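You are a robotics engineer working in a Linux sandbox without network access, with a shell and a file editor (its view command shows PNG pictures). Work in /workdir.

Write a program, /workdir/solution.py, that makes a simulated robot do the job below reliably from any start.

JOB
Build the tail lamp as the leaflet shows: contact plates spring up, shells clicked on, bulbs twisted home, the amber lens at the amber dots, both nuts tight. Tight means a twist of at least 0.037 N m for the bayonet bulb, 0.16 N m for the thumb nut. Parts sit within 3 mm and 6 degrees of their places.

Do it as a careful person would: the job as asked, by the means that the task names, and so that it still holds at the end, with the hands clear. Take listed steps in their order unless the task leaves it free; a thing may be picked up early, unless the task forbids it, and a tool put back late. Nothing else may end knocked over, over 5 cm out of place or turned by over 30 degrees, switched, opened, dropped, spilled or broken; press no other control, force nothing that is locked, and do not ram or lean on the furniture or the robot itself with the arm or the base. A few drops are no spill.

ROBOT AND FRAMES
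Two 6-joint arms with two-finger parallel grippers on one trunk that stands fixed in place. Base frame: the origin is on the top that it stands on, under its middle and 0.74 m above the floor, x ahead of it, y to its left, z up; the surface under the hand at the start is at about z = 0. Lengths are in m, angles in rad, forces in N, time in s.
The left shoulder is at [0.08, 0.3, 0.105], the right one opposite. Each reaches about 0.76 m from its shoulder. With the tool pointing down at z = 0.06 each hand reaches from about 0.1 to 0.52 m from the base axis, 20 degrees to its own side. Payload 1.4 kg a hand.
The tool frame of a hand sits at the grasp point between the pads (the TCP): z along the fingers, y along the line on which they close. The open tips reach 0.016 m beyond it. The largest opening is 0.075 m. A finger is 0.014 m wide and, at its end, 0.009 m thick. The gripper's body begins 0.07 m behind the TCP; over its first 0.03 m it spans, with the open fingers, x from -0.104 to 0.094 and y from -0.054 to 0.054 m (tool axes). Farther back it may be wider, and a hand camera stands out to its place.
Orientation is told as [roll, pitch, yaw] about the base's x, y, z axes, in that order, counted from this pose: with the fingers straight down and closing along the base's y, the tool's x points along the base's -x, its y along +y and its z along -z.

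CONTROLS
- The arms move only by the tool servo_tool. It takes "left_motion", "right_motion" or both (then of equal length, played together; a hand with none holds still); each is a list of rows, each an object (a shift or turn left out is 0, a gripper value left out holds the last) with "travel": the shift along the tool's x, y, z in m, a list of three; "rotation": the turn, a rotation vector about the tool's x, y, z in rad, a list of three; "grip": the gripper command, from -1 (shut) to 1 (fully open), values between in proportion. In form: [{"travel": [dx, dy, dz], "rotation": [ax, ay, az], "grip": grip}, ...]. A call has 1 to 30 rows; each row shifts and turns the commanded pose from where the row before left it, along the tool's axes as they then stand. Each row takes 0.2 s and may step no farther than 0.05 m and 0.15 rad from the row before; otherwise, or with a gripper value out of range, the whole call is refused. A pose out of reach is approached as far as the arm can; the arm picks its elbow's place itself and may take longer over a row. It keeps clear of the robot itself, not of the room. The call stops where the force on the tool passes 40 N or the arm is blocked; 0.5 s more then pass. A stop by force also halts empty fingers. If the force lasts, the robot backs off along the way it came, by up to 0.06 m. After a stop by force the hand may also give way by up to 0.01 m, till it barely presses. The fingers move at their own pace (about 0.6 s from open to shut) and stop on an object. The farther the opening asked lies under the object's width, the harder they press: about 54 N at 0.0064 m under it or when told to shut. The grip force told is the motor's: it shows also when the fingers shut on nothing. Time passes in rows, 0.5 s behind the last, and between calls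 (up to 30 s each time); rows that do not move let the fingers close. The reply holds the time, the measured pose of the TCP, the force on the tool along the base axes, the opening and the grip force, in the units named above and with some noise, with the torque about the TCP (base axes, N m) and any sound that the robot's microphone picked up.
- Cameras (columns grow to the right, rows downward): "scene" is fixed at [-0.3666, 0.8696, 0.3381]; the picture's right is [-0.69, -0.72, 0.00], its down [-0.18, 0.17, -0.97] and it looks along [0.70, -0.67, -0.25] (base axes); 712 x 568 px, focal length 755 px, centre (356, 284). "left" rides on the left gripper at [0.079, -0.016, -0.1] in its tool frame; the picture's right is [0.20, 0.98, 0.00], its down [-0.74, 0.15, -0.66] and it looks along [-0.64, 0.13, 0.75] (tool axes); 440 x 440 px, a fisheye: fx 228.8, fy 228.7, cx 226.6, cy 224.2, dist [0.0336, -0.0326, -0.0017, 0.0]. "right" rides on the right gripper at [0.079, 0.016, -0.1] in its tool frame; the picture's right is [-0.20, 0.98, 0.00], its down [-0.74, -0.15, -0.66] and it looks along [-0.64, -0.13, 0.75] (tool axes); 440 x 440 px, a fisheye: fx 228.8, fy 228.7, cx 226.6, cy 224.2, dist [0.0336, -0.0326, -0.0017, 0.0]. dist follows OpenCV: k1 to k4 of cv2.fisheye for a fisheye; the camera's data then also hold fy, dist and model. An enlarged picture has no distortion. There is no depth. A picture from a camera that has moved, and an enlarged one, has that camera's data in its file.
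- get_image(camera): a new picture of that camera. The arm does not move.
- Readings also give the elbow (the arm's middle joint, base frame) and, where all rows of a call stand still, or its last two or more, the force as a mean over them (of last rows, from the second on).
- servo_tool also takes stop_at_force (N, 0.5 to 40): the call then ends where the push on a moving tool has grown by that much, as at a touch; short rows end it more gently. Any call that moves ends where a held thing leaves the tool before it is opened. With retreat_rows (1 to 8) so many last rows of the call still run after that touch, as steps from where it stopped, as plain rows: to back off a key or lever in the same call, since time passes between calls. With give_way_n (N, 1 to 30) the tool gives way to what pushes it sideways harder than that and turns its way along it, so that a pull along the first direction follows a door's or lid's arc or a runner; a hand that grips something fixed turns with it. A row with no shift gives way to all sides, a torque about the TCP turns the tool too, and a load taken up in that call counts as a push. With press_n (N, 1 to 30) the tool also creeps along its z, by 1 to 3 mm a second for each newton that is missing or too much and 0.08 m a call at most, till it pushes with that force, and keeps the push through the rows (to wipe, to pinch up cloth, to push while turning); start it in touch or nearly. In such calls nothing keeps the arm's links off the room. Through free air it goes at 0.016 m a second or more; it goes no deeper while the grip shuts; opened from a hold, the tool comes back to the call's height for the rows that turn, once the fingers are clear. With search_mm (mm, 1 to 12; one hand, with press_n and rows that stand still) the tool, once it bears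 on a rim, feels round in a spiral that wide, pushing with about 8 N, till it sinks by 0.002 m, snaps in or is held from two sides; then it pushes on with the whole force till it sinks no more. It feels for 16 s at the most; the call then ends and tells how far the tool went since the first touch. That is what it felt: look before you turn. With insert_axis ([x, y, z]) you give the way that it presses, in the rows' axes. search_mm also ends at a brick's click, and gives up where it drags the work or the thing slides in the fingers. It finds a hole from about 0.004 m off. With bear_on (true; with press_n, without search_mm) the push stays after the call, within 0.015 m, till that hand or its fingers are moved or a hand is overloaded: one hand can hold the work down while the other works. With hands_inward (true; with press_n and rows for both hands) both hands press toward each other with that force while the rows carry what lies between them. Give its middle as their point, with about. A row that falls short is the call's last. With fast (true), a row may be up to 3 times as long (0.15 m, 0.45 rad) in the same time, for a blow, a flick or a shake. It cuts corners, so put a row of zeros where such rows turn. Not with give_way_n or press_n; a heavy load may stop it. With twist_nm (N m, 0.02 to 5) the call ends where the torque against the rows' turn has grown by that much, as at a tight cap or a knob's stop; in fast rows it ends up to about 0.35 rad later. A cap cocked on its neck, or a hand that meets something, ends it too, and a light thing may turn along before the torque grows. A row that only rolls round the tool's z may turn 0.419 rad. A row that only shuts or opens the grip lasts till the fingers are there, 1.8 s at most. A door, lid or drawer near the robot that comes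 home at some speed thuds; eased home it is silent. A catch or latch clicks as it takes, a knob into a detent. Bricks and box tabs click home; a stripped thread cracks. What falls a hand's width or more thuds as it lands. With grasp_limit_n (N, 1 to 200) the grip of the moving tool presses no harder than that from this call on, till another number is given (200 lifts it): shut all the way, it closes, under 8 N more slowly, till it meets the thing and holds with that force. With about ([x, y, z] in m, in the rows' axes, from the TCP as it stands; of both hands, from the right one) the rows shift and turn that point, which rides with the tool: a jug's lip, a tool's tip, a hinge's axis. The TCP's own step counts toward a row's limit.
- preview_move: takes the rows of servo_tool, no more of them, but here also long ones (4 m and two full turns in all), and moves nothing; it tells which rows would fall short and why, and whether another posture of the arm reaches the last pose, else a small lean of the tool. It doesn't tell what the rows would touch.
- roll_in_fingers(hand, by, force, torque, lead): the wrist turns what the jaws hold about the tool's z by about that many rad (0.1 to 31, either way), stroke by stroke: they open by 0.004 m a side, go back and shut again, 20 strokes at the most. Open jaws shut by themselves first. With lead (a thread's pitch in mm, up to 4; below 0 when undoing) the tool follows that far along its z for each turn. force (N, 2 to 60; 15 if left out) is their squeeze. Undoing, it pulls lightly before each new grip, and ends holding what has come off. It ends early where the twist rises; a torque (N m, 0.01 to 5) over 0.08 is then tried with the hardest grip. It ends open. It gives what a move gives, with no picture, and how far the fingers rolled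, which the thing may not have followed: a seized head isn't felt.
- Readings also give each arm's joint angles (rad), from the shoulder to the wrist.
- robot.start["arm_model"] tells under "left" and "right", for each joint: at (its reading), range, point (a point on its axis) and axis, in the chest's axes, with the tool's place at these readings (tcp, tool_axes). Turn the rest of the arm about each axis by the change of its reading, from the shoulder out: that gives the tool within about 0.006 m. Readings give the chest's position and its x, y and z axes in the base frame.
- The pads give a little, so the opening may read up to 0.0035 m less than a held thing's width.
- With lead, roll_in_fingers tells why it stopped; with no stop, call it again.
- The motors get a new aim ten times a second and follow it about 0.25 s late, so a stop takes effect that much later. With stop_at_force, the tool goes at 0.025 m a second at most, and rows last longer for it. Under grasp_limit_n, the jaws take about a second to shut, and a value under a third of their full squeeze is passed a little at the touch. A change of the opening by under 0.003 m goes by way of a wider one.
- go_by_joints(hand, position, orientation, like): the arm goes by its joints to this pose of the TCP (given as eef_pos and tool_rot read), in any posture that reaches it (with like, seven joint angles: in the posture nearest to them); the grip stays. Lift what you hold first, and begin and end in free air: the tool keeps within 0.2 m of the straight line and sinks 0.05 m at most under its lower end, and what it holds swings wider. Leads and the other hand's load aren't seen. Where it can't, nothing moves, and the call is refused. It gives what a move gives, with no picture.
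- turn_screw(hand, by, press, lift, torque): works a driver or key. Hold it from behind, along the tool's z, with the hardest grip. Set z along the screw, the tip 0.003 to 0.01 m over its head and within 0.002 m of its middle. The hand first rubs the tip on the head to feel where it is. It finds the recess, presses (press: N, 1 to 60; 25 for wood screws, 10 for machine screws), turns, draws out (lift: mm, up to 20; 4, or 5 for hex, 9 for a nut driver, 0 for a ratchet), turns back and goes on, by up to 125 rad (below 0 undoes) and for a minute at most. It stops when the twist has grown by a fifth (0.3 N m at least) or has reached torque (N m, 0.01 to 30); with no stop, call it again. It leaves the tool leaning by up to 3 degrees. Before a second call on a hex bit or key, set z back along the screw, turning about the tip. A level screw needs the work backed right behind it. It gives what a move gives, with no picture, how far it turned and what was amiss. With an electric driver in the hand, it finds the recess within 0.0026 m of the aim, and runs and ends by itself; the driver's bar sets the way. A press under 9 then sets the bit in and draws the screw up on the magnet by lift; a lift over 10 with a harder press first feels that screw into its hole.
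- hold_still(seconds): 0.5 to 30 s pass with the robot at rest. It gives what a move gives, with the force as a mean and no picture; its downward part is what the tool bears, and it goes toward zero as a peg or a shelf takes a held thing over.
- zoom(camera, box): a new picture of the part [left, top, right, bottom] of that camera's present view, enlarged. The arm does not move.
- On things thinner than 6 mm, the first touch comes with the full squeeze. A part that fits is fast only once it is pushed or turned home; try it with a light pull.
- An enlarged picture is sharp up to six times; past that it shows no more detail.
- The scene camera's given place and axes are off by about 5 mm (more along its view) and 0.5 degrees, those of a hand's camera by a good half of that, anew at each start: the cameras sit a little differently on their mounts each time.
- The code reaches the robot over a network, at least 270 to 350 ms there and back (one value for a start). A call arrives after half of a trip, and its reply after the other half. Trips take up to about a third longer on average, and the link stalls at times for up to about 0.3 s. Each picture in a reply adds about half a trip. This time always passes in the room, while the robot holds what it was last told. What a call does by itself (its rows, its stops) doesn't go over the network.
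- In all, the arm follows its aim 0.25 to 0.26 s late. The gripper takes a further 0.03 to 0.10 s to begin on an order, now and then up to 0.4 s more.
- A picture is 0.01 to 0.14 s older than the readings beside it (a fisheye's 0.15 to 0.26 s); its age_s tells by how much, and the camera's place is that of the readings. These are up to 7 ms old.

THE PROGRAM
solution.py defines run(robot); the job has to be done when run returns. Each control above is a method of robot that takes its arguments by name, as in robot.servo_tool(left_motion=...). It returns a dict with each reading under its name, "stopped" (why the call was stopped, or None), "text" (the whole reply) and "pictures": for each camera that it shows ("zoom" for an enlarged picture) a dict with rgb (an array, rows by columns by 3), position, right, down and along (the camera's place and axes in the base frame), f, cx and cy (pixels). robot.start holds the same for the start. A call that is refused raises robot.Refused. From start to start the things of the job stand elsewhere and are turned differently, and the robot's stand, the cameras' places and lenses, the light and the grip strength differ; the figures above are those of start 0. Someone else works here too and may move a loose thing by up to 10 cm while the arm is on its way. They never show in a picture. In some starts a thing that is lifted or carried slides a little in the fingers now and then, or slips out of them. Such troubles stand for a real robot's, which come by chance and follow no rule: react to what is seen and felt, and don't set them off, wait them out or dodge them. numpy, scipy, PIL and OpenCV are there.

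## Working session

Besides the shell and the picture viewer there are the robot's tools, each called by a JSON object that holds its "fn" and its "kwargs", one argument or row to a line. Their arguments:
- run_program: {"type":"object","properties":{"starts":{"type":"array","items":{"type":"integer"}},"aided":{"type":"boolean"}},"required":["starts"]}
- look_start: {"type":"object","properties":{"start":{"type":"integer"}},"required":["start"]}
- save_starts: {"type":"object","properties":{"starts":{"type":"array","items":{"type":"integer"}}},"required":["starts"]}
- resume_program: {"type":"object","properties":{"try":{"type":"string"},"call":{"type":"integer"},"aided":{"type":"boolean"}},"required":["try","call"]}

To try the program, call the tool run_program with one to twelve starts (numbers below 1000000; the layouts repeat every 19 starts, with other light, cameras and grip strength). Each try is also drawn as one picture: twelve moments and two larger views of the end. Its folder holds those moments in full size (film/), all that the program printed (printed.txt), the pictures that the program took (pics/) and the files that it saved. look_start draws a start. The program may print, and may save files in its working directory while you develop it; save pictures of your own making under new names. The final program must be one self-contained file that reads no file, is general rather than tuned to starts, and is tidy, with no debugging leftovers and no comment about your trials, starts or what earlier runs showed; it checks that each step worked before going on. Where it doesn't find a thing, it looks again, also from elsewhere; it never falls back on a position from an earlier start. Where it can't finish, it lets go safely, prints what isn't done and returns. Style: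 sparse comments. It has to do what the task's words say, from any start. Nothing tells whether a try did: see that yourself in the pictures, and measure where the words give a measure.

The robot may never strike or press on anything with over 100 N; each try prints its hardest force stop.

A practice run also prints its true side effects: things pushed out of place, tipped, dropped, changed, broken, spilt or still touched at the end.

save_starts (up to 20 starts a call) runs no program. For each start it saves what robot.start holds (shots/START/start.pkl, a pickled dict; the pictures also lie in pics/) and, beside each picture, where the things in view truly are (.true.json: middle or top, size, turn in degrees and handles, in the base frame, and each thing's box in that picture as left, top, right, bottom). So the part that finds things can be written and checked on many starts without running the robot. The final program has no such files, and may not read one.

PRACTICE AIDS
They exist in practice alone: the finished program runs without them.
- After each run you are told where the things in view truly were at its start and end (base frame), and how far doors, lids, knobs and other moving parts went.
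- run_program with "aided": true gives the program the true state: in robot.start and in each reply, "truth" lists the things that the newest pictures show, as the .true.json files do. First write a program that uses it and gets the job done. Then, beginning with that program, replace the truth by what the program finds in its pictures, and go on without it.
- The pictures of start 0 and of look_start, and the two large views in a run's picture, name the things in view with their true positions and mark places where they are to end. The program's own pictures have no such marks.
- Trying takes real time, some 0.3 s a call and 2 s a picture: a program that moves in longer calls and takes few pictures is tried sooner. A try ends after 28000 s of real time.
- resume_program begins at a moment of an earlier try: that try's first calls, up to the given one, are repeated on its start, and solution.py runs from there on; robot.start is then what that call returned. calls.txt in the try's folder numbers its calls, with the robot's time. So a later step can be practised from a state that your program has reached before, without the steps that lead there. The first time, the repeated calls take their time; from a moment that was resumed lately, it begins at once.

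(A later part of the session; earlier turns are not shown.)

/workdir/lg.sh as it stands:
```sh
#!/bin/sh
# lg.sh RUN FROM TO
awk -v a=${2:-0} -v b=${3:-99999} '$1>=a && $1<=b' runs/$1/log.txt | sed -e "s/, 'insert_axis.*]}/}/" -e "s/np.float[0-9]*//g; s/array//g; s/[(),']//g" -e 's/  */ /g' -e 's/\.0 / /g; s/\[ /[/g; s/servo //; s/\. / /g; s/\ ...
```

{"fn": "run_program", "kwargs": {
  "starts": [47,48,43,40,50,51,52,53,54,55,56,39],
  "aided": true
}}

```text
start 47: the simulator could not run this start; take another

start 48: the program ran to its end; ended at 761 s after 270 calls; force stops 0; side effects: none; picture: runs/033_start48/film.png
truly, at the start (base frame, m): bulb contact plate middle [0.218, 0.486, 0.007], turned -141.0 degrees; bulb contact plate middle [0.193, 0.389, 0.012], turned 158.0 degrees; bulb contact plate middle [0.133, 0.267, 0.017], turned -66.0 degrees; amber lens middle [0.473, 0.27, 0.031], turned 59.0 degrees; red lens middle [0.474, 0.567, 0.031], turned 97.0 degrees; white lens middle [0.575, 0.405, 0.031], turned -66.0 degrees; bezel middle [0.434, -0.237, 0.017], turned -100.0 degrees; socket shell middle [0.243, 0.382, 0.017], turned -98.0 degrees; bayonet bulb middle [0.19, 0.02, 0.019], turned -152.0 degrees; socket shell middle [0.332, 0.463, 0.017], turned 31.0 degrees; bayonet bulb middle [0.189, -0.129, 0.019], turned -172.0 degrees; socket shell middle [0.363, 0.335, 0.017], turned -72.0 degrees; bayonet bulb middle [0.303, -0.275, 0.019], turned -149.0 degrees; thumb nut middle [0.235, -0.064, 0.008], turned -119.0 degrees; thumb nut middle [0.312, -0.183, 0.008], turned 19.0 degrees; bezel rest middle [0.434, -0.237, 0.007], turned -100.0 degrees
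truly, at the end (base frame, m): bulb contact plate middle [0.36, 0.1, 0.027], turned 45.0 degrees; bulb contact plate middle [0.361, 0.034, 0.027], turned 45.0 degrees; bulb contact plate middle [0.128, 0.241, 0.012], turned -65.0 degrees; amber lens middle [0.473, 0.27, 0.031], turned 59.0 degrees; red lens middle [0.474, 0.567, 0.031], turned 97.0 degrees; white lens middle [0.575, 0.405, 0.031], turned -66.0 degrees; bezel middle [0.434, -0.237, 0.017], turned -100.0 degrees; socket shell middle [0.243, 0.382, 0.017], turned -98.0 degrees; bayonet bulb middle [0.19, 0.02, 0.019], turned -152.0 degrees; socket shell middle [0.332, 0.463, 0.017], turned 31.0 degrees; bayonet bulb middle [0.189, -0.129, 0.019], turned -172.0 degrees; socket shell middle [0.363, 0.335, 0.017], turned -72.0 degrees; bayonet bulb middle [0.303, -0.275, 0.019], turned -149.0 degrees; thumb nut middle [0.235, -0.064, 0.008], turned -119.0 degrees; thumb nut middle [0.312, -0.183, 0.008], turned 19.0 degrees; plate board middle [0.139, 0.324, 0.009], turned -91.0 degrees
Stopped: the left hand did not get where it was sent
Not done: 1 x contact plate, 3 x socket shell, 3 x bulb, 1 x amber lens, 1 x red lens, 1 x white lens, 1 x bezel, 2 x thumb nut

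start 43: the simulator could not run this start; take another

start 40: the simulator could not run this start; take another

start 50: the simulator could not run this start; take another

start 51: the simulator could not run this start; take another

start 52: the simulator could not run this start; take another

start 53: the program ran to its end; ended at 636 s after 232 calls; force stops 0; side effects: none; picture: runs/033_start53/film.png
truly, at the start (base frame, m): bulb contact plate middle [0.161, 0.442, 0.007], turned 119.0 degrees; bulb contact plate middle [0.194, 0.331, 0.025], turned -166.0 degrees; bulb contact plate middle [0.167, 0.244, 0.007], turned -20.0 degrees; amber lens middle [0.482, 0.285, 0.031], turned 103.0 degrees; red lens middle [0.371, 0.597, 0.031], turned -73.0 degrees; white lens middle [0.439, 0.441, 0.031], turned 36.0 degrees; bezel middle [0.429, -0.258, 0.017], turned -93.0 degrees; socket shell middle [0.285, 0.516, 0.017], turned 144.0 degrees; bayonet bulb middle [0.158, -0.168, 0.019], turned 161.0 degrees; socket shell middle [0.441, 0.363, 0.017], turned -129.0 degrees; bayonet bulb middle [0.259, -0.129, 0.019], turned -96.0 degrees; socket shell middle [0.348, 0.314, 0.017], turned -5.0 degrees; bayonet bulb middle [0.266, -0.231, 0.019], turned -123.0 degrees; thumb nut middle [0.179, -0.051, 0.008], turned 82.0 degrees; thumb nut middle [0.243, -0.309, 0.008], turned -125.0 degrees; bezel rest middle [0.429, -0.258, 0.007], turned -93.0 degrees
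truly, at the end (base frame, m): bulb contact plate middle [0.36, 0.1, 0.027], turned 120.0 degrees; bulb contact plate middle [0.36, 0.033, 0.027], turned 45.0 degrees; bulb contact plate middle [0.167, 0.244, 0.007], turned -20.0 degrees; amber lens middle [0.482, 0.285, 0.031], turned 103.0 degrees; red lens middle [0.371, 0.597, 0.031], turned -73.0 degrees; white lens middle [0.439, 0.441, 0.031], turned 36.0 degrees; bezel middle [0.429, -0.258, 0.017], turned -93.0 degrees; socket shell middle [0.285, 0.516, 0.017], turned 144.0 degrees; bayonet bulb middle [0.158, -0.168, 0.019], turned 161.0 degrees; socket shell middle [0.441, 0.363, 0.017], turned -129.0 degrees; bayonet bulb middle [0.259, -0.129, 0.019], turned -96.0 degrees; socket shell middle [0.348, 0.314, 0.017], turned -5.0 degrees; bayonet bulb middle [0.266, -0.231, 0.019], turned -123.0 degrees; thumb nut middle [0.179, -0.051, 0.008], turned 82.0 degrees; thumb nut middle [0.243, -0.309, 0.008], turned -125.0 degrees; plate board middle [0.194, 0.331, 0.009], turned -96.0 degrees
Stopped: the left hand did not get where it was sent
Not done: 1 x contact plate, 3 x socket shell, 3 x bulb, 1 x amber lens, 1 x red lens, 1 x white lens, 1 x bezel, 2 x thumb nut

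start 54: the program ran to its end; ended at 636 s after 231 calls; force stops 0; side effects: none; picture: runs/033_start54/film.png
truly, at the start (base frame, m): bulb contact plate middle [0.107, 0.52, 0.007], turned -84.0 degrees; bulb contact plate middle [0.151, 0.423, 0.022], turned -13.0 degrees; bulb contact plate middle [0.16, 0.367, 0.007], turned -149.0 degrees; amber lens middle [0.467, 0.261, 0.031], turned -123.0 degrees; red lens middle [0.484, 0.6, 0.031], turned -145.0 degrees; white lens middle [0.473, 0.47, 0.031], turned 122.0 degrees; bezel middle [0.485, -0.095, 0.017], turned -90.0 degrees; socket shell middle [0.329, 0.62, 0.017], turned 49.0 degrees; bayonet bulb middle [0.232, 0.057, 0.019], turned 79.0 degrees; socket shell middle [0.302, 0.492, 0.017], turned 153.0 degrees; bayonet bulb middle [0.195, -0.038, 0.019], turned -159.0 degrees; socket shell middle [0.229, 0.415, 0.017], turned 152.0 degrees; bayonet bulb middle [0.135, -0.048, 0.019], turned -30.0 degrees; thumb nut middle [0.337, -0.006, 0.008], turned -140.0 degrees; thumb nut middle [0.377, -0.126, 0.008], turned -51.0 degrees; plate board middle [0.119, 0.445, 0.009], turned -52.0 degrees
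truly, at the end (base frame, m): bulb contact plate middle [0.36, 0.2, 0.027], turned -105.0 degrees; bulb contact plate middle [0.36, 0.133, 0.027], turned -120.0 degrees; bulb contact plate middle [0.16, 0.367, 0.007], turned -149.0 degrees; amber lens middle [0.467, 0.261, 0.031], turned -123.0 degrees; red lens middle [0.484, 0.6, 0.031], turned -145.0 degrees; white lens middle [0.473, 0.47, 0.031], turned 122.0 degrees; bezel middle [0.485, -0.095, 0.017], turned -90.0 degrees; socket shell middle [0.329, 0.62, 0.017], turned 49.0 degrees; bayonet bulb middle [0.232, 0.057, 0.019], turned 79.0 degrees; socket shell middle [0.302, 0.492, 0.017], turned 153.0 degrees; bayonet bulb middle [0.195, -0.038, 0.019], turned -159.0 degrees; socket shell middle [0.229, 0.415, 0.017], turned 152.0 degrees; bayonet bulb middle [0.135, -0.048, 0.019], turned -30.0 degrees; thumb nut middle [0.337, -0.006, 0.008], turned -140.0 degrees; thumb nut middle [0.377, -0.126, 0.008], turned -51.0 degrees; plate board middle [0.119, 0.445, 0.009], turned -52.0 degrees
Stopped: the left hand did not get where it was sent
Not done: 1 x contact plate, 3 x socket shell, 3 x bulb, 1 x amber lens, 1 x red lens, 1 x white lens, 1 x bezel, 2 x thumb nut

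start 55: the simulator could not run this start; take another

start 56: the simulator could not run this start; take another

start 39: the simulator could not run this start; take another
```

```bash
cd /workdir && ls runs | grep 033; ls runs/033_start47 2>/dev/null | head; for s in 48 53 54; do echo == $s; grep -n FAILED runs/033_start$s/log.txt | head -20; done; W=200 ./lg.sh 033_start53 170 240 | grep -v fit
```

```text
033_start39
033_start40
033_start43
033_start47
033_start48
033_start50
033_start51
033_start52
033_start53
033_start54
033_start55
033_start56
ck_bulb-66.pkl
ck_bulb0.pkl
ck_bulb66.pkl
ck_first.pkl
ck_plate-66.pkl
ck_plate0.pkl
ck_plate66.pkl
ck_shell-66.pkl
ck_shell0.pkl
ck_shell66.pkl
== 48
52:55 FAILED in travel the left hand did not get where it was sent
63:64 FAILED in travel the left hand did not get where it was sent
185:128 FAILED in travel the left hand did not get where it was sent
196:137 FAILED in travel the left hand did not get where it was sent
206:144 FAILED in travel the left hand did not get where it was sent
217:153 FAILED in travel the left hand did not get where it was sent
228:162 FAILED in travel the left hand did not get where it was sent
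239:171 FAILED in travel the left hand did not get where it was sent
250:180 FAILED in travel the left hand did not get where it was sent
261:189 FAILED in travel the left hand did not get where it was sent
291:204 FAILED in take the fingers missed the contact plate
303:213 FAILED in travel the left hand did not get where it was sent
314:222 FAILED in travel the left hand did not get where it was sent
325:231 FAILED in travel the left hand did not get where it was sent
336:240 FAILED in travel the left hand did not get where it was sent
347:249 FAILED in travel the left hand did not get where it was sent
358:258 FAILED in travel the left hand did not get where it was sent
369:267 FAILED in travel the left hand did not get where it was sent
== 53
51:53 FAILED in travel the left hand did not get where it was sent
61:60 FAILED in travel the left hand did not get where it was sent
182:122 FAILED in travel the left hand did not get where it was sent
192:129 FAILED in travel the left hand did not get where it was sent
202:136 FAILED in travel the left hand did not get where it was sent
212:143 FAILED in travel the left hand did not get where it was sent
222:150 FAILED in travel the left hand did not get where it was sent
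233:159 FAILED in travel the left hand did not get where it was sent
243:166 FAILED in travel the left hand did not get where it was sent
253:173 FAILED in travel the left hand did not get where it was sent
263:180 FAILED in travel the left hand did not get where it was sent
273:187 FAILED in travel the left hand did not get where it was sent
283:194 FAILED in travel the left hand did not get where it was sent
293:201 FAILED in travel the left hand did not get where it was sent
303:208 FAILED in travel the left hand did not get where it was sent
313:215 FAILED in travel the left hand did not get where it was sent
323:222 FAILED in travel the left hand did not get where it was sent
333:229 FAILED in travel the left hand did not get where it was sent
== 54
48:51 FAILED in travel the left hand did not get where it was sent
58:58 FAILED in travel the left hand did not get where it was sent
181:123 FAILED in travel the left hand did not get where it was sent
191:130 FAILED in travel the left hand did not get where it was sent
201:137 FAILED in travel the left hand did not get where it was sent
211:144 FAILED in travel the left hand did not get where it was sent
221:151 FAILED in travel the left hand did not get where it was sent
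231:158 FAILED in travel the left hand did not get where it was sent
241:165 FAILED in travel the left hand did not get where it was sent
251:172 FAILED in travel the left hand did not get where it was sent
261:179 FAILED in travel the left hand did not get where it was sent
271:186 FAILED in travel the left hand did not get where it was sent
281:193 FAILED in travel the left hand did not get where it was sent
291:200 FAILED in travel the left hand did not get where it was sent
301:207 FAILED in travel the left hand did not get where it was sent
311:214 FAILED in travel the left hand did not get where it was sent
321:221 FAILED in travel the left hand did not get where it was sent
331:228 FAILED in travel the left hand did not get where it was sent
171 recognised contact plate 0.75 [157.3 243.5 3.5] 0
171 ## take contact plate [157.3 243.5 3 ] tilt 0 left cost 9.8 lean 37 final 0
172 l 24 t450 [162.4 235 66.1] F [1 -2 -1] Tz-0.07 w23.1 ["left hand out of reach approached as far as the arm can: row 21 row 21: the arm would meet the robots body; short by 0.004 m and 0 rad"]
173 sync l [162.2 233.7 64.6] 
173 FAILED in travel the left hand did not get where it was sent
173 ## recover
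174 l 1 t452 [162.3 233.7 64.9] F [0 1 -2] Tz0.06 w37 
175 l 3 t454 [162.4 233.7 64.9] F [0 0 -2] Tz0.01 w37 
175 ## examine contact plate [157.3 243.5 3 ] 1.00
176 l 24 t460 [161.9 251 82.8] F [2 -2 2] Tz-0.01 w74.8 
178 recognised contact plate 0.74 [157.3 242.8 3.8] 0
178 ## take contact plate [157.3 242.8 3 ] tilt 0 left cost 10.3 lean 10 final 0
179 l 23 t472 [176.7 245.2 95.5] F [-3 2 -4] Tz0.05 w22.1 ["left hand out of reach approached as far as the arm can: row 7 row 7: the arm would meet the robots body; short by 0 m and 0.122 rad"]
180 sync l [176.7 245.5 95.4] 
180 FAILED in travel the left hand did not get where it was sent
180 ## recover
181 l 1 t475 [176.7 245.6 95.4] F [-1 0 0] Tz0.00 w36.7 
182 l 3 t476 [176.7 245.6 95.4] F [0 0 0] Tz-0.01 w36.7 
182 ## examine contact plate [157.3 242.8 3 ] 1.00
183 l 10 t480 [161 250.4 83.3] F [2 -2 2] Tz-0.05 w74.8 
185 recognised contact plate 0.74 [157.3 243.1 3.9] 0
185 ## take contact plate [157.3 243.1 3 ] tilt 0 left cost 11.3 lean 20 final 0
186 l 17 t492 [171.6 236.9 72.3] F [3 0 1] Tz0.07 w23 ["left hand out of reach approached as far as the arm can: row 14 row 14: the arm would meet the robots body; short by 0.02 m and 0.017 rad"]
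187 sync l [171.9 237.1 72.1] 
187 FAILED in travel the left hand did not get where it was sent
187 ## recover
188 l 1 t495 [171.9 237.1 72.1] F [1 1 0] Tz0.04 w37 
189 l 3 t496 [172.3 237.7 71.9] F [-2 -2 0] Tz0.07 w37 
189 ## examine contact plate [157.3 243.1 3 ] 1.00
190 l 16 t501 [160.8 251.6 82.3] F [1 -2 2] Tz0.04 w75.1 
192 recognised contact plate 0.77 [157.1 243.6 3.6] 0
192 ## take contact plate [157.1 243.6 3 ] tilt 0 left cost 12.9 lean 37 final 0
193 l 24 t515 [162.2 236.2 65.7] F [1 -2 -1] Tz-0.07 w22.4 ["left hand out of reach approached as far as the arm can: row 21 row 21: the arm would meet the robots body; short by 0.006 m and 0 rad"]
194 sync l [161.9 235 64 ] 
194 FAILED in travel the left hand did not get where it was sent
194 ## recover
195 l 1 t518 [161.7 234.7 64.2] F [1 -2 -2] Tz0.04 w36 
196 l 3 t519 [161.5 234.4 64.3] F [2 -1 -3] Tz-0.02 w36 
196 ## examine contact plate [157.1 243.6 3 ] 1.00
197 l 24 t526 [159.4 251.9 82.1] F [2 -2 3] Tz-0.02 w74.8 
199 recognised contact plate 0.75 [157.3 242.8 3.7] 0
199 ## take contact plate [157.3 242.8 3 ] tilt 0 left cost 13.3 lean 10 final 0
200 l 23 t537 [175.6 245.6 96.2] F [-1 2 -1] Tz0.04 w22.7 ["left hand out of reach approached as far as the arm can: row 7 row 7: the arm would meet the robots body; short by 0.001 m and 0.105 rad"]
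201 sync l [175.9 245.8 96.3] 
201 FAILED in travel the left hand did not get where it was sent
201 ## recover
202 l 1 t540 [175.7 245.5 96.2] F [0 0 0] Tz-0.03 w36.7 
203 l 3 t541 [175.9 245.5 96.4] F [-1 1 -3] Tz-0.03 w36.7 
203 ## examine contact plate [157.3 242.8 3 ] 1.00
204 l 10 t545 [161.6 251.9 83.2] F [1 -1 2] Tz-0.03 w74.7 
206 recognised contact plate 0.76 [157.2 243.1 3.7] 0
206 ## take contact plate [157.2 243.1 3 ] tilt 0 left cost 13.8 lean 30 final 0
207 l 17 t557 [172.7 236.8 70.8] F [3 1 0] Tz0.08 w22.7 ["left hand out of reach approached as far as the arm can: row 14 row 14: the arm would meet the robots body; short by 0.015 m and 0 rad"]
208 sync l [172.9 236.9 70.3] 
208 FAILED in travel the left hand did not get where it was sent
208 ## recover
209 l 1 t560 [172.9 236.8 70.4] F [0 1 0] Tz-0.01 w36.5 
210 l 3 t561 [172.6 236.8 70.1] F [-1 0 1] Tz-0.01 w36.5 
210 ## examine contact plate [157.2 243.1 3 ] 1.00
211 l 17 t566 [161.1 251.9 82.3] F [1 -2 1] Tz0.06 w75.4 
213 recognised contact plate 0.76 [157.2 243.7 3.4] 0
213 ## take contact plate [157.2 243.7 3 ] tilt 0 left cost 15.6 lean 10 final 0
214 l 23 t580 [159.3 238.4 61.1] F [3 -2 1] Tz-0.03 w22.8 ["left hand out of reach approached as far as the arm can: row 21 row 21: the arm would meet the robots body; short by 0.016 m and 0 rad"]
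215 sync l [159.2 238.4 60.7] 
215 FAILED in travel the left hand did not get where it was sent
215 ## recover
216 l 1 t583 [159.2 238.6 60.7] F [0 0 0] Tz0.02 w37.2 
217 l 3 t584 [159.2 238.6 60.7] F [0 0 1] Tz-0.03 w37.2 
217 ## examine contact plate [157.2 243.7 3 ] 1.00
218 l 24 t591 [160.7 251.3 83 ] F [2 -2 3] Tz0.07 w74.8 
220 recognised contact plate 0.75 [157.2 242.9 3.9] 0
220 ## take contact plate [157.2 242.9 3 ] tilt 0 left cost 16.5 lean 37 final 0
221 l 24 t605 [161.2 234.1 65.4] F [1 -2 -1] Tz-0.08 w22.6 ["left hand out of reach approached as far as the arm can: row 21 row 21: the arm would meet the robots body; short by 0.005 m and 0 rad"]
222 sync l [160.6 232.9 63.8] 
222 FAILED in travel the left hand did not get where it was sent
222 ## recover
223 l 1 t607 [160.7 233 64.2] F [0 1 -2] Tz0.01 w37.1 
224 l 3 t609 [160.7 233 64.1] F [0 2 0] Tz0.00 w37.1 
224 ## examine contact plate [157.2 242.9 3 ] 1.00
225 l 24 t615 [160.4 250.6 82 ] F [1 -2 3] Tz0.01 w74.9 
227 recognised contact plate 0.76 [157.4 242.8 3.8] 0
227 ## take contact plate [157.4 242.8 3 ] tilt 0 left cost 16.7 lean 20 final 0
228 l 17 t628 [171.8 237.6 69.5] F [2 0 1] Tz0.03 w23 ["left hand out of reach approached as far as the arm can: row 14 row 14: the arm would meet the robots body; short by 0.017 m and 0.017 rad"]
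229 sync l [172 237.4 69.5] 
229 FAILED in travel the left hand did not get where it was sent
229 ## recover
230 l 1 t630 [172 237.7 69.6] F [4 -1 1] Tz0.04 w37.1 
231 l 3 t631 [172.4 238.1 69.2] F [-3 -3 -1] Tz0.06 w37.1 
232 l 14 t636 [116.2 466.2 129.8] F [0 -1 -2] Tz0.03 w74.8 
232 cpu 195
```

```bash
cd /workdir && cat src/a_base.py src/e_kin.py src/f_belief.py src/g_arm.py
```

```text
"""Builds the tail lamp: contact plates, shells, bulbs, lenses, bezel and thumb nuts."""
import contextlib
import copy
import itertools
import re
from collections import Counter, namedtuple

import cv2
import numpy as np
from scipy.spatial.transform import Rotation

MM = 1e-3
DEG = np.pi / 180
EX, EY, EZ = np.eye(3)
TOOL_DOWN = np.diag([-1.0, 1.0, -1.0])
HANDS = ("left", "right")
OPENING = 0.075


# ---------------------------------------------------------------- geometry

def rot(vector):
    return Rotation.from_rotvec(vector).as_matrix()


def unrot(matrix):
    return Rotation.from_matrix(matrix).as_rotvec()


def norm(v):
    return np.linalg.norm(v, axis=-1)


def unit(v):
    v = np.asarray(v, float)
    return v / (norm(v)[..., None] + 1e-12)


def flat(v):
    return np.asarray(v) * [1.0, 1.0, 0.0]


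def angle(a, b):
    return np.arccos(np.clip((unit(a) * unit(b)).sum(-1), -1, 1))


def turn_onto(a, b):
    """The smallest rotation that takes direction a to direction b."""
    axis = np.cross(a, b)
    if norm(axis) < 1e-9:
        axis = np.cross(a, [0.6, 0.8, 0.0])
    return rot(unit(axis) * angle(a, b))


def steps(reach, step):
    return np.arange(-(reach // step), reach // step + 1) * step


class Pose:
    """Axes and a place; arrays of poses can be composed and indexed."""

    def __init__(self, R=np.eye(3), p=np.zeros(3)):
        self.R, self.p = np.array(R, float), np.array(p, float)

    def __matmul__(self, other):
        return Pose(self.R @ other.R, (self.R @ other.p[..., None])[..., 0] + self.p)

    def __getitem__(self, index):
        return Pose(self.R[index], self.p[index])

    def __call__(self, points):
        return np.asarray(points) @ self.R.T + self.p

    @property
    def inv(self):
        return Pose(self.R.T, -self.R.T @ self.p)

    @property
    def z(self):
        return self.R[..., 2]

    def shifted(self, shift):
        return Pose(self.R, self.p + shift)

    def moved(self, step):
        """Shifted by step[:3] and turned by step[3:] about its own origin, in the parent's axes."""
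        return Pose(rot(step[3:]) @ self.R, self.p + step[:3])

    def minus(self, other):
        return np.r_[self.p - other.p, unrot(self.R @ other.R.T)]


def stack(poses):
    return Pose([pose.R for pose in poses], [pose.p for pose in poses])


def turns(count):
    return stack([Pose(rot(EZ * 2 * np.pi * i / count)) for i in range(count)])


# ---------------------------------------------------------------- kinematics

class Linkage:
    """Closed-form kinematics. Joints: swing, shoulder, elbow, wrist pitch, wrist side, roll."""

    def __init__(self, model, chest):
        used = [i for i, (low, high) in enumerate(model["range"]) if high > low]
        points, axes = np.array(model["point"])[used] + chest, np.array(model["axis"])[used]
        tool = Pose(np.array(model["tool_axes"]).T, np.array(model["tcp"]) + chest)
        wrist = points[5] + axes[5] * ((points[4] - points[5]) @ axes[5])
        self.base = flat(points[0])
        self.shoulder = np.array([norm(flat(points[1]) - self.base), points[1][2]])
        self.lengths = norm(np.diff([*points[1:4], wrist], axis=0))
        self.wrist = tool.inv(wrist)
        zero = self.joints(tool.R, tool.p) - np.array(model["at"])[used]
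        self.limits = np.array(model["range"])[used] + zero[:, None]
        self.limits[[0, 4, 5]] = np.outer(np.minimum(np.ptp(self.limits[[0, 4, 5]], axis=1) / 2, 2.5), [-1, 1])

    def joints(self, R, p):
        """Joint angles for tool poses (arrays of them too); not a number where out of reach."""
        w = p + R @ self.wrist - self.base
        swing = np.arctan2(w[..., 1], w[..., 0])
        out = unit(flat(w))
        across, z = np.cross(EZ, out), R[..., 2]
        side = np.arcsin(np.clip((z * across).sum(-1), -1, 1))
        pitch = np.pi - np.arctan2((z * out).sum(-1), -z[..., 2])
        roll = np.arctan2((R[..., 0] * across).sum(-1), (R[..., 1] * across).sum(-1))
        upper, fore, hand = self.lengths
        r = norm(flat(w)) - hand * np.sin(pitch) - self.shoulder[0]
        h = w[..., 2] - hand * np.cos(pitch) - self.shoulder[1]
        cosine = (r * r + h * h - upper ** 2 - fore ** 2) / (2 * upper * fore)
        elbow = np.arccos(np.where(np.abs(cosine) < 1, cosine, np.nan))
        shoulder = np.arctan2(r, h) - np.arctan2(fore * np.sin(elbow), upper + fore * np.cos(elbow))
        return np.stack([swing, shoulder, elbow, pitch - shoulder - elbow, side, roll], -1)

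    def chain(self, q):
        """Tool axes and place, and a point on and the axis of each joint."""
        q = np.asarray(q)[..., None]
        out = np.cos(q[..., 0, :]) * EX + np.sin(q[..., 0, :]) * EY
        across = np.cross(EZ, out)
        points = [self.base + 0 * out, self.base + out * self.shoulder[0] + EZ * self.shoulder[1]]
        for i, length in enumerate(self.lengths):
            pitch = q[..., 1:i + 2, :].sum(-2)
            link = out * np.sin(pitch) + EZ * np.cos(pitch)
            points.append(points[-1] + length * link)
        side, roll = q[..., 4, :], q[..., 5, :]
        x, z = np.cross(across, link), link * np.cos(side) + across * np.sin(side)
        y = np.cross(z, x)
        R = np.stack([x * np.cos(roll) + y * np.sin(roll), y * np.cos(roll) - x * np.sin(roll), z], -1)
        axes = np.stack([EZ + 0 * out, across, across, across, -x, z], -2)
        return R, points[-1] - R @ self.wrist, np.stack(points + points[-1:], -2), axes

    def pose(self, q):
        return Pose(*self.chain(q)[:2])

    def elbow_room(self, q, opening):
        """How far balls round the camera, the gripper and its slides are from the arm's own shoulder and upper arm."""
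        R, tip, points, axes = self.chain(q)
        balls = np.array([(81, -21 * np.sign(self.base[1]), -106, 25), (-32, 0, -123, 52)]
                         + [ball for k in (-1, 1) for ball in ((-63, k * 17, -59, 53), (4, k * (26 + opening / 2 / MM), -57, 9))]) * MM
        centres = balls[:, :3] @ np.swapaxes(R, -1, -2) + (tip - points[..., 1, :])[..., None, :]
        upper = unit(points[..., 2:3, :] - points[..., 1:2, :])
        along = upper * np.maximum((centres * upper).sum(-1, keepdims=True), 0) - np.cross(axes[..., 1:2, :], upper) * 14 * MM
        return (np.minimum(norm(centres) - 44 * MM, norm(centres - along) - 42 * MM) - balls[:, 3]).min(-1)

    def margin(self, q):
        """How far (rad) the joints are from their ends and the elbow from straight."""
        room = np.minimum(q - self.limits[:, 0], self.limits[:, 1] - q).min(-1)
        return np.nan_to_num(np.minimum(room, (q[..., 2] - 0.3) / 2), nan=-9.0)


# ---------------------------------------------------------------- calibration

class Calibration:
    """A Kalman filter over the lamp's place and each arm's errors, fed by what the hand cameras see."""
    ARM = dict(offset=[2.2 * DEG] * 6, gain=[0.004] * 6, sag=[0.5 * DEG] * 3, base=[1.5 * MM, 1.5 * MM, 0.7 * MM],
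               mount=[3.5 * MM] * 3 + [0.3 * DEG] * 3, play=np.array([0.1, 0.1, 0.1, 0.2, 0.2, 0.25]) * DEG,
               drift=[0.15 * DEG] * 6, flex=[0.3 * MM] * 3 + [0.05 * DEG] * 3)

    def __init__(self, links, mounts):
        self.links, self.mounts = links, mounts
        sigma, self.slots = [0.05, 0.05, 0.3], {}
        for hand, (name, values) in itertools.product(HANDS, self.ARM.items()):
            self.slots[hand, name] = np.arange(len(values)) + len(sigma)
            sigma += list(values)
        self.sigma = np.array(sigma)
        self.x, self.P = np.zeros(len(sigma)), np.diag(self.sigma ** 2)

    def joint_errors(self, hand, q, x):
        part = {name: x[self.slots[hand, name]] for name in self.ARM}
        _, tip, points, _ = self.links[hand].chain(q)
        out = norm(flat(np.concatenate([points[..., 1:4, :], tip[..., None, :]], -2) - points[..., :1, :]))
        levers = (out[..., 3:] - out[..., :3]) / [0.3, 0.3, 0.15] - [1, 0.8, 0.3]
        errors = part["offset"] + part["play"] + part["drift"] + part["gain"] * (q - [0, 0.3, 1.6, 1.1, 0, 0])
        errors[..., 1:4] += part["sag"] * levers
        return errors

    def tool(self, hand, q, x=None):
        """The true pose of a tool whose joints read q."""
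        x = self.x if x is None else x
        pose = self.links[hand].pose(q + self.joint_errors(hand, q, x))
        return pose.shifted(x[self.slots[hand, "base"]]).moved(x[self.slots[hand, "flex"]])

    def joints(self, hand, R, p):
        """The joint readings that put a tool at true poses."""
        flex = self.x[self.slots[hand, "flex"]]
        true = self.links[hand].joints(rot(-flex[3:]) @ R, p - self.x[self.slots[hand, "base"]] - flex[:3])
        return true - self.joint_errors(hand, true - self.joint_errors(hand, true, self.x), self.x)

    def mount(self, hand, x=None):
        return self.mounts[hand].moved((self.x if x is None else x)[self.slots[hand, "mount"]])

    def camera(self, hand, q, x=None):
        return self.tool(hand, q, x) @ self.mount(hand, x)

    def lamp(self, x=None):
        x = self.x if x is None else x
        return Pose(rot(EZ * x[2]), flat(x[:3]))

    def forget(self, hand, travel):
        """Lets the errors that depend on posture and load fade as the joints travel."""
        for name, keep in (("play", np.exp(-travel / (2 * DEG))), ("drift", np.exp(-travel.max() / (40 * DEG))),
                           ("flex", np.exp(-travel.max() / (5 * DEG)))):
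            i = self.slots[hand, name]
            keep = np.minimum(np.broadcast_to(keep, len(i)), 0.97)
            self.x[i] *= keep
            self.P[i] *= keep[:, None]
            self.P[:, i] *= keep
            self.P[i, i] += (1 - keep ** 2) * self.sigma[i] ** 2

    def loosen(self):
        self.P = self.P + np.diag(np.r_[3 * MM, 3 * MM, 0.5 * DEG, 0.4 * self.sigma[3:]] ** 2)

    def slopes(self, hand, q, thing):
        """How a thing's pose, a function of the state, would seem to move in the hand's camera."""
        camera, pose = self.camera(hand, q), thing(self.x)
        H = np.zeros((6, len(self.x)))
        for i in np.concatenate([range(3)] + [self.slots[hand, name] for name in self.ARM]):
            x = self.x + 1e-6 * (np.arange(len(self.x)) == i)
            H[:, i] = (camera @ self.camera(hand, q, x).inv @ thing(x)).minus(pose) * 1e6
        return H

    def doubt(self, H):
        return H @ self.P @ H.T + np.linalg.inv(spread(0.15 * MM, 0.05 * DEG))

    def absorb(self, H, change, info):
        """Takes in a fit that moved by change from its prior doubt(H) on the information info."""
        prior = np.linalg.inv(self.doubt(H))
        gain = self.P @ H.T @ prior
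        self.x += gain @ change
        self.P -= gain @ (self.doubt(H) - np.linalg.inv(prior + info)) @ gain.T


# ---------------------------------------------------------------- one arm

class Failed(Exception):
    """A step that did not work out."""


# How far each joint trails its command, and how far a pressing hand creeps in a row for each newton.
FRICTION = np.radians([0.05, 0.17, 0.17, 0.4, 0.48, 0.5])
CREEP = 0.3 * MM


def hull(opening):
    """Points on the fingers, the gripper's body and its camera, in the tool frame."""
    tip = np.array([(7, 0, 16), (7, 9, 16), (-7, 9, 16), (-7, 0, 16)])
    root = np.array([(7, 0, -62), (7, 40, -62), (-45, 24, -62), (-90, 4, -62)])
    finger = np.vstack([tip, np.linspace(tip, root, 7)[1:, 1:].reshape(-1, 3)]) * MM + EY * opening / 2
    camera = np.vstack([block((60, 0, -130), (100, 22, -102)), np.array([(88, 0, -92), (88, 22, -92)]) * MM])
    rim = np.vstack([np.linspace((-100, 6, 0), (-100, 54, 0), 5), np.linspace((-100, 54, 0), (9, 54, 0), 9)[1:], (9, 27, 0)])
    side = np.vstack([finger, (rim - EZ * 70) * MM, (rim[::2] - EZ * 100) * MM, camera])
    return np.vstack([side, side * [1, -1, 1]])


def between(a, b, count):
    step = b.minus(a)
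    return [a.moved(step * (i + 1) / count) for i in range(count)]


def read_pose(reply, hand):
    return Pose(Rotation.from_euler("xyz", reply[hand + "_tool_rot"]).as_matrix() @ TOOL_DOWN, reply[hand + "_eef_pos"])


class Arm:
    """Moves and looks in true coordinates. read and aim are the tool's pose as the motors tell it and are told it;
    lead is how far the aim has lately had to lie beyond the reading."""

    def __init__(self, cell, hand, start):
        self.cell, self.hand, self.belief = cell, hand, cell.belief
        self.link = self.belief.links[hand]
        self.read = self.aim = read_pose(start, hand)
        self.lead, self.heading = np.zeros(6), 0.0
        self.q = self.link.joints(self.read.R, self.read.p)
        self.lens = View(start["pictures"][hand])
        self.held = self.grasp = self.table = None
        self.parked = False
        self.update(start)

    def update(self, reply):
        if self.hand + "_eef_pos" in reply:
            self.opening, self.angles = reply[self.hand + "_grip_width"], list(reply[self.hand + "_joint angles"])
            self.is_at(read_pose(reply, self.hand))

    def is_at(self, read):
        q = self.link.joints(read.R, read.p)
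        if np.isfinite(q).all():
            if np.abs(q - self.q).max() > 0.1 * DEG:
                self.belief.forget(self.hand, np.abs(q - self.q))
            self.read, self.q = read, q

    @property
    def tool(self):
        return self.belief.tool(self.hand, self.q)

    def joints(self, R, p):
        return self.belief.joints(self.hand, R, p)

    def as_read(self, pose):
        q = self.joints(pose.R, pose.p)
        if not np.isfinite(q).all():
            raise Failed("a pose is out of reach")
        return self.link.pose(q)

    def body(self):
        """Points on the gripper and on what it holds, in the tool frame."""
        load = [self.grasp(solid) for solid in self.held.model.solids()] if self.held else []
        return np.vstack([hull(self.opening)] + [points[::3] for points in load])

    # Moving

    def play(self, aims, grip=None, **options):
        """Commands a series of poses as read; tells whether a twist or a search ended the move."""
        rows = []
        for a, b in zip([self.aim] + aims, aims):
            step = a.inv @ b
            parts = [a] + between(a, b, int(max(norm(step.p) / 0.049, norm(unrot(step.R)) / 0.148)) + 1)
            moves = [c.inv @ d for c, d in zip(parts, parts[1:])]
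            rows += [{"travel": move.p.round(7).tolist(), "rotation": unrot(move.R).round(7).tolist()} for move in moves]
        if grip is not None:
            rows[0]["grip"] = float(np.clip(2 * grip / OPENING - 1, -1, 1))
        for i in range(0, len(rows), 30):
            reply = self.cell.call("servo_tool", **{self.hand + "_motion": rows[i:i + 30]}, **options)
            if reply["stopped"] or "out of reach" in reply["text"]:
                self.relax()
                if re.search("twist|torque|it sank|held from two|drag|slid", reply["stopped"] or ""):
                    return True
                miss = aims[-1].minus(self.read)
                if reply["stopped"] or norm(miss[:3]) > 4 * MM or norm(miss[3:]) > 3 * DEG:
                    raise Failed(f"the {self.hand} hand did not get where it was sent")
                return False
        self.aim = aims[-1]
        if "press_n" in options:
            self.relax()
        return False

    def relax(self):
        """Makes the present pose the commanded one, which takes the push off what the hand touches."""
        self.aim = self.read
        orientation = Rotation.from_matrix(self.read.R @ TOOL_DOWN).as_euler("xyz").tolist()
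        with contextlib.suppress(Failed):
            self.cell.call("go_by_joints", hand=self.hand, position=self.read.p.tolist(), orientation=orientation,
                           like=self.angles)

    def grip(self, opening, **options):
        self.play([self.aim], opening, **options)

    def steer(self, path, grip=None, free=True, **options):
        """Along joint angles from the present ones on, each joint led by as much as its friction holds it back."""
        if not np.isfinite(path).all():
            raise Failed("a pose is out of reach")
        path = np.clip(path, self.link.limits[:, 0] + 1.3 * DEG, self.link.limits[:, 1] - 1.3 * DEG)
        padded = np.vstack([path[0], path, path[-1]])
        way = np.tanh((padded[3:] - padded[:-3]) / (0.08 * DEG))
        aims = [self.link.pose(q).moved(self.lead) for q in path[1:] + FRICTION * way]
        ended = self.play([self.aim] * (grip is not None) + aims + aims[-1:] * 2, grip, **options)
        if free:
            most = np.repeat([3.5 * MM, 0.7 * DEG], 3)
            self.lead = np.clip(self.lead + 0.6 * np.clip(self.link.pose(path[-1]).minus(self.read), -most, most), -most, most)
        return ended

    def trace(self, poses, **options):
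        poses = stack(poses)
        return self.steer(np.vstack([self.q, self.joints(poses.R, poses.p)]), **options)

    def line(self, *goals, step=0.012, **options):
        """Straight from pose to pose."""
        poses = [self.tool]
        for goal in goals:
            change = goal.minus(poses[-1])
            poses += between(poses[-1], goal, int(max(norm(change[:3]) / step, norm(change[3:]) / (8 * step))) + 1)
        self.trace(poses[1:], **options)

    def settle(self, goal):
        """Down to a pose, and down to it anew while the tool ends up beside it."""
        for within in (0.8 * MM, 0.8 * MM, 4 * MM):
            self.line(goal.shifted(EZ * 4 * MM), goal, step=3 * MM)
            if norm(goal.minus(self.tool)[:2]) < within:
                return
        raise Failed(f"the {self.hand} hand did not get where it was sent")

    def pushing(self, force):
        """The options of a move that keeps pushing straight down."""
        down = unit(self.as_read(self.tool.shifted(-EZ * 0.01)).p - self.read.p)
        return dict(press_n=force, insert_axis=(down @ self.aim.R).tolist())

    def press(self, force, depth=0.0, sway=0.0):
        """Creeps down by up to depth till the hand bears on something, swaying to and fro along ever new lines."""
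        count = 5 + int(depth / (CREEP * force))
        beat = np.arange(1, 1 + (count + 3) // 4 * 4) * np.pi / 4
        self.heading += 2.0
        lines = self.heading + beat // np.pi * 0.8
        shifts = sway * np.sin(beat)[:, None] * np.c_[np.cos(lines), np.sin(lines), 0 * lines]
        self.play([self.aim.shifted(shift) for shift in shifts], **self.pushing(force))

    def seek(self, force, radius):
        """Feels round for the hole under what the hand holds."""
        self.play([self.aim] * 20, search_mm=radius, **self.pushing(force))

    def raised(self, pose, height, body):
        """Joints that hold the body above a height over this pose, leaning outward as far as the wrist needs,
        and drawn away from the shoulder if it is near."""
        out = flat(pose.p - self.link.base)
        R = rot(np.cross(unit(out), EZ) * np.arange(0, 75, 1.5)[:, None] * DEG) @ pose.R
        rise = np.maximum(height - (R[:, 2] @ body.T).min(1) - pose.p[2], 0)[:, None]
        away = np.maximum(np.minimum(1.5 * np.minimum(rise, height - 0.04), 0.17 - norm(out)), 0)
        q = self.joints(R, pose.p + EZ * rise + unit(out) * away)
        margin = self.link.margin(q)
        return q[np.argmax(np.minimum(margin, 2 * DEG))]

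    def route(self, goal, height, body, drawn_in):
        """Joints that climb to a height, draw the arm in, swing it round, stretch it out and come down."""
        def climb(pose):
            lowest = pose(body)[:, 2].min()
            return [self.raised(pose, h, body) for h in np.r_[np.arange(lowest, height, 0.012), height]]
        up, down = climb(self.tool), climb(goal)
        corners = np.array([up[-1], up[-1], down[-1], down[-1]])
        corners[1:3, 1:4] += drawn_in * (np.radians([0, 95, 85]) - corners[1:3, 1:4])
        over = np.vstack([np.linspace(a, b, int(np.nan_to_num(np.abs(b - a).max()) / (2.5 * DEG)) + 3)
                          for a, b in zip(corners, corners[1:])])
        return np.array(up + [self.raised(self.belief.tool(self.hand, q), height, body) for q in over] + down[::-1])

    def travel(self, goal, grip=None):
        """Up, over and down to a pose, on the lowest way that clears everything."""
        body, room, routes = self.body(), self.cell.room(self.held), []
        for drawn_in, height in itertools.product((0, 0.5, 1), (0.075, 0.1, 0.13, 0.17)):
            path = self.route(goal, height, body, drawn_in)
            if np.isfinite(path).all():
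                points = np.array([self.belief.tool(self.hand, q)(body) for q in path])
                gaps = np.min([room.gaps(points).min(1), room.wrist_gaps(self.link, path),
                               self.link.elbow_room(path, max(grip or 0, self.opening))], 0)
                way = np.r_[0, np.cumsum(norm(np.diff(points[:, 0], axis=0)))]
                wanted = np.minimum(np.minimum(gaps[0] + 0.1 * way, gaps[-1] + 0.1 * (way[-1] - way)), 0.015)
                if gaps.min() > min(gaps[0], gaps[-1], 0) - 3 * MM:
                    routes.append(((gaps - wanted).min() - 0.003 * way[-1], path))
                    if (gaps - wanted).min() > -3 * MM:
                        break
        if not routes:
            raise Failed("there is no clear way to a pose")
        self.follow(max(routes, key=lambda route: route[0])[1], grip)

    def follow(self, path, grip=None):
        poses = [self.link.pose(q) for q in path]
        moves = np.array([b.minus(a) for a, b in zip(poses, poses[1:])])
        pace = 0.03 if self.held else 0.04
        rows = np.r_[0, np.cumsum(np.maximum(norm(moves[:, :3]) / pace, norm(moves[:, 3:]) / 0.135) + 1e-6)]
        count = int(rows[-1]) + 3
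        marks = np.cumsum(np.minimum(np.minimum(np.arange(count), np.arange(count)[::-1]) + 1, 2))
        at = marks / marks[-1] * rows[-1]
        self.steer(np.vstack([self.q, np.column_stack([np.interp(at, rows, joint) for joint in path.T])]), grip)

    # Looking

    def view(self, picture):
        view = View(picture)
        self.is_at(view.told @ self.belief.mounts[self.hand].inv)
        view.q, view.hand, view.opening = self.q, self.hand, self.opening
        view.pose = self.belief.camera(self.hand, self.q)
        return view

    def look(self):
        return self.view(self.cell.call("get_image", camera=self.hand)["pictures"][self.hand])

    def zoom(self, points, margin=8 * MM):
        self.lens.pose = self.belief.camera(self.hand, self.q)
        u = self.lens.pixels(points)
        half = max(np.ptp(u, axis=0).max() / 2 + margin * self.lens.scale(points.mean(0)), self.lens.size[0] / 12)
        half = min(half, self.lens.size.min() / 2)
        middle = np.clip((u.min(0) + u.max(0)) / 2, half, self.lens.size - half)
        box = np.round(np.r_[middle - half, middle + half]).astype(int).tolist()
        return self.view(self.cell.call("zoom", camera=self.hand, box=box)["pictures"]["zoom"])

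    def unblocked(self, view, but=None):
        """A view from where the camera is now believed to be, without the gripper and the things other than but."""
        tool = self.belief.tool(self.hand, view.q)
        view.pose = tool @ self.belief.mount(self.hand)
        solids = [tool(solid) for solid in Fingers(view.opening).solids()]
        for thing in self.cell.things:
            pose = tool @ self.grasp if thing is self.held else thing.pose
            nearer = but is None or norm(pose.p - view.pose.p) < norm(but.pose.p - view.pose.p) - 0.02
            if thing.sure and thing is not but and nearer:
                solids += [pose(solid) for solid in thing.model.solids()]
        return view.behind(solids)

    def calibrate(self, view, model, thing, least, share=0.55):
        """Fits a thing whose pose follows from the filter's state, and lets the filter learn from it."""
        H = self.belief.slopes(self.hand, view.q, thing)
        pose, doubt = thing(self.belief.x), self.belief.doubt(H)
        sigma = np.sqrt(np.diag(doubt))
        fit = locate(view, model, pose, np.linalg.inv(doubt), np.clip(3.5 * sigma[:3].max(), 4 * MM, 0.07),
                     2 * sigma[2], min(2.5 * sigma[5], 10 * DEG))
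        change = fit.pose.minus(pose)
        good = fit.count > least and fit.share > max(share, np.interp(norm(change[:3]), (2 * MM, 4 * MM), (0, 0.8)))
        if good:
            self.belief.absorb(H, change, fit.info)
        return good

    def sight_lamp(self, view=None, least=25):
        """Calibrates on the lamp; where much of it should show but does not fit, with more doubt in the filter."""
        view, before = self.unblocked(view or self.look()), self.belief.P
        if self.calibrate(view, LAMP, self.belief.lamp, least):
            return True
        if len(in_picture(view, LAMP, self.belief.lamp())[0]) > 100:
            self.belief.loosen()
            if self.calibrate(view, LAMP, self.belief.lamp, 90, 0.85):
                return True
            self.belief.P = before
        return False

    def sight_fingers(self, view):
        view.pose = self.belief.camera(self.hand, view.q)
        return self.calibrate(view, Fingers(view.opening), lambda x: self.belief.tool(self.hand, view.q, x), 70)
```

```bash
cd /workdir && for s in 47 43 40 50 51 52 55 56 39; do echo == $s; ls -la --time-style=full-iso runs/033_start$s/log.txt; ls runs/033_start$s | tr '\n' ' ' | cut -c1-400; echo; tail -n 2 runs/033_start$s/log.txt | cut -c1-200; cat runs/033_start$s/printed.txt 2>/dev/null | tail -n 3; done; df -h /workdir /tmp; free -m; du -sh runs
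```

```text
== 47
-rw-r--r-- 1 agent agent 71786 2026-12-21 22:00:28.659638980 +0000 runs/033_start47/log.txt
ck_bulb-66.pkl ck_bulb0.pkl ck_bulb66.pkl ck_first.pkl ck_plate-66.pkl ck_plate0.pkl ck_plate66.pkl ck_shell-66.pkl ck_shell0.pkl ck_shell66.pkl ck_survey.pkl fit log.txt pics printed.txt solution.py 

563   l 5 t1442 [401.6 185.7  73.3] F [0 1 2] Tz0.07 w68.3   ['head pan, tilt: [-0.021, 0.963]']
564    fit lens 0.77 102 [401.1 185.4   1.2] d [-0.2 -0.1  0.   0.2  0.1 -0. ]
== 43
-rw-r--r-- 1 agent agent 57665 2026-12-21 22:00:29.911639023 +0000 runs/033_start43/log.txt
ck_bulb-66.pkl ck_bulb0.pkl ck_bulb66.pkl ck_first.pkl ck_lens66.pkl ck_plate-66.pkl ck_plate0.pkl ck_plate66.pkl ck_shell-66.pkl ck_shell0.pkl ck_shell66.pkl ck_survey.pkl fit log.txt pics printed.txt solution.py 

495   l 10 t1232 [356.  102.2  75.3] F [0 0 3] Tz-0.07 w44.6   
496    fit Lamp 0.90 126 [357.6  99.4  -0. ] d [ 0.9  1.  -0.   0.  -0.   0.2]
== 40
-rw-r--r-- 1 agent agent 72730 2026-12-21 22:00:30.989782663 +0000 runs/033_start40/log.txt
ck_bulb-66.pkl ck_bulb0.pkl ck_bulb66.pkl ck_first.pkl ck_lens-66.pkl ck_lens0.pkl ck_lens66.pkl ck_plate-66.pkl ck_plate0.pkl ck_plate66.pkl ck_shell-66.pkl ck_shell0.pkl ck_shell66.pkl ck_survey.pkl fit log.txt pics printed.txt solution.py 

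503    fit Bezel 0.43 75 [ 375.3 -289.8   48.8] d [ 0.7  0.7 -2.4 -5.2 -0.3  0.7]
503 >> look bezel 0 r est [ 1.3  1.  61.1] tilt 0 true 1 1 60 90.0 1 (1, 66, 16, 0) (1, 0, 16, 0) (1, -66, 16, 0)
== 50
-rw-r--r-- 1 agent agent 69495 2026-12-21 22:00:23.455638801 +0000 runs/033_start50/log.txt
ck_bezel0.pkl ck_bulb-66.pkl ck_bulb0.pkl ck_bulb66.pkl ck_first.pkl ck_lens-66.pkl ck_lens0.pkl ck_lens66.pkl ck_plate-66.pkl ck_plate0.pkl ck_plate66.pkl ck_shell-66.pkl ck_shell0.pkl ck_shell66.pkl ck_survey.pkl fit log.txt pics printed.txt solution.py 

532   r 7 t1263 [364.4 -87.7  62.1] F [0 1 1] Tz-0.03 w22.2   
532    settled [ 0.6  0.   0.5 -0.1 -0.  -0.2] lead [ 0.3  0.   0.8  0.  -0.2 -0. ]
== 51
-rw-r--r-- 1 agent agent 63564 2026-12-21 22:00:28.883638988 +0000 runs/033_start51/log.txt
ck_bezel0.pkl ck_bulb-66.pkl ck_bulb0.pkl ck_bulb66.pkl ck_first.pkl ck_lens-66.pkl ck_lens0.pkl ck_lens66.pkl ck_plate-66.pkl ck_plate0.pkl ck_plate66.pkl ck_shell-66.pkl ck_shell0.pkl ck_shell66.pkl ck_survey.pkl fit log.txt pics printed.txt solution.py 

525   r 25 t1246 [ 352.3 -174.2   50. ] F [3 3 1] Tz-0.07 w32.5   
526   r 1 t1248 [ 352.2 -175.3   50.4] F [3 3 0] Tz-0.02 w22.8 {'grasp_limit_n': 35}  
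== 52
-rw-r--r-- 1 agent agent 68568 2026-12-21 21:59:56.971637888 +0000 runs/033_start52/log.txt
ck_bezel0.pkl ck_bulb-66.pkl ck_bulb0.pkl ck_bulb66.pkl ck_first.pkl ck_lens-66.pkl ck_lens0.pkl ck_lens66.pkl ck_plate-66.pkl ck_plate0.pkl ck_plate66.pkl ck_shell-66.pkl ck_shell0.pkl ck_shell66.pkl ck_survey.pkl fit log.txt pics printed.txt solution.py 

546   r 26 t1289 [351.1 -81.9  53.5] F [3 5 1] Tz-0.05 w32.8   
547   r 1 t1291 [351.3 -81.7  53.5] F [5 4 2] Tz-0.07 w22.4 {'grasp_limit_n': 35}  
== 55
-rw-r--r-- 1 agent agent 69531 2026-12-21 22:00:32.451639111 +0000 runs/033_start55/log.txt
ck_bulb-66.pkl ck_bulb0.pkl ck_bulb66.pkl ck_first.pkl ck_lens-66.pkl ck_lens0.pkl ck_lens66.pkl ck_plate-66.pkl ck_plate0.pkl ck_plate66.pkl ck_shell-66.pkl ck_shell0.pkl ck_shell66.pkl ck_survey.pkl fit log.txt pics printed.txt solution.py 

535    fit Bezel 0.34 41 [307.  145.3  29.5] d [-0.4 -1.1  1.7 -0.9  0.1 -0.3]
535 >> look bezel 0 r est [ 0.4  0.4 37.6] tilt 1 true 0 1 35 -91.0 2 (1, 66, 16, 0) (0, 0, 16, 0) (0, -66, 16, 0)
== 56
-rw-r--r-- 1 agent agent 72144 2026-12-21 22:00:28.403638971 +0000 runs/033_start56/log.txt
ck_bezel0.pkl ck_bulb-66.pkl ck_bulb0.pkl ck_bulb66.pkl ck_first.pkl ck_lens-66.pkl ck_lens0.pkl ck_lens66.pkl ck_plate-66.pkl ck_plate0.pkl ck_plate66.pkl ck_shell-66.pkl ck_shell0.pkl ck_shell66.pkl ck_survey.pkl fit log.txt pics printed.txt solution.py 

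549   r 12 t1283 [349.9 -84.   53.5] F [ 1  3 12] Tz-0.04 w22.6 {'press_n': 4}  
550   sync r [349.8 -83.9  54.4]  
== 39
-rw-r--r-- 1 agent agent 70159 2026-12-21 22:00:29.779639019 +0000 runs/033_start39/log.txt
ck_bezel0.pkl ck_bulb-66.pkl ck_bulb0.pkl ck_bulb66.pkl ck_first.pkl ck_lens-66.pkl ck_lens0.pkl ck_lens66.pkl ck_plate-66.pkl ck_plate0.pkl ck_plate66.pkl ck_shell-66.pkl ck_shell0.pkl ck_shell66.pkl ck_survey.pkl fit log.txt pics printed.txt solution.py 

548   l 21 t1273 [348.9 276.1  51.7] F [5 0 0] Tz-0.03 w32.6   
549   l 1 t1274 [347.5 275.7  51.8] F [ 2  2 -1] Tz-0.05 w22.7 {'grasp_limit_n': 35}  
Filesystem      Size  Used Avail Use% Mounted on
/dev/vda        252G  6.2G   75G   8% /
/dev/vda        252G  6.2G   75G   8% /
               total        used        free      shared  buff/cache   available
Mem:            3987         388        3144          13         709        3598
Swap:              0           0           0
4.7G	runs
```

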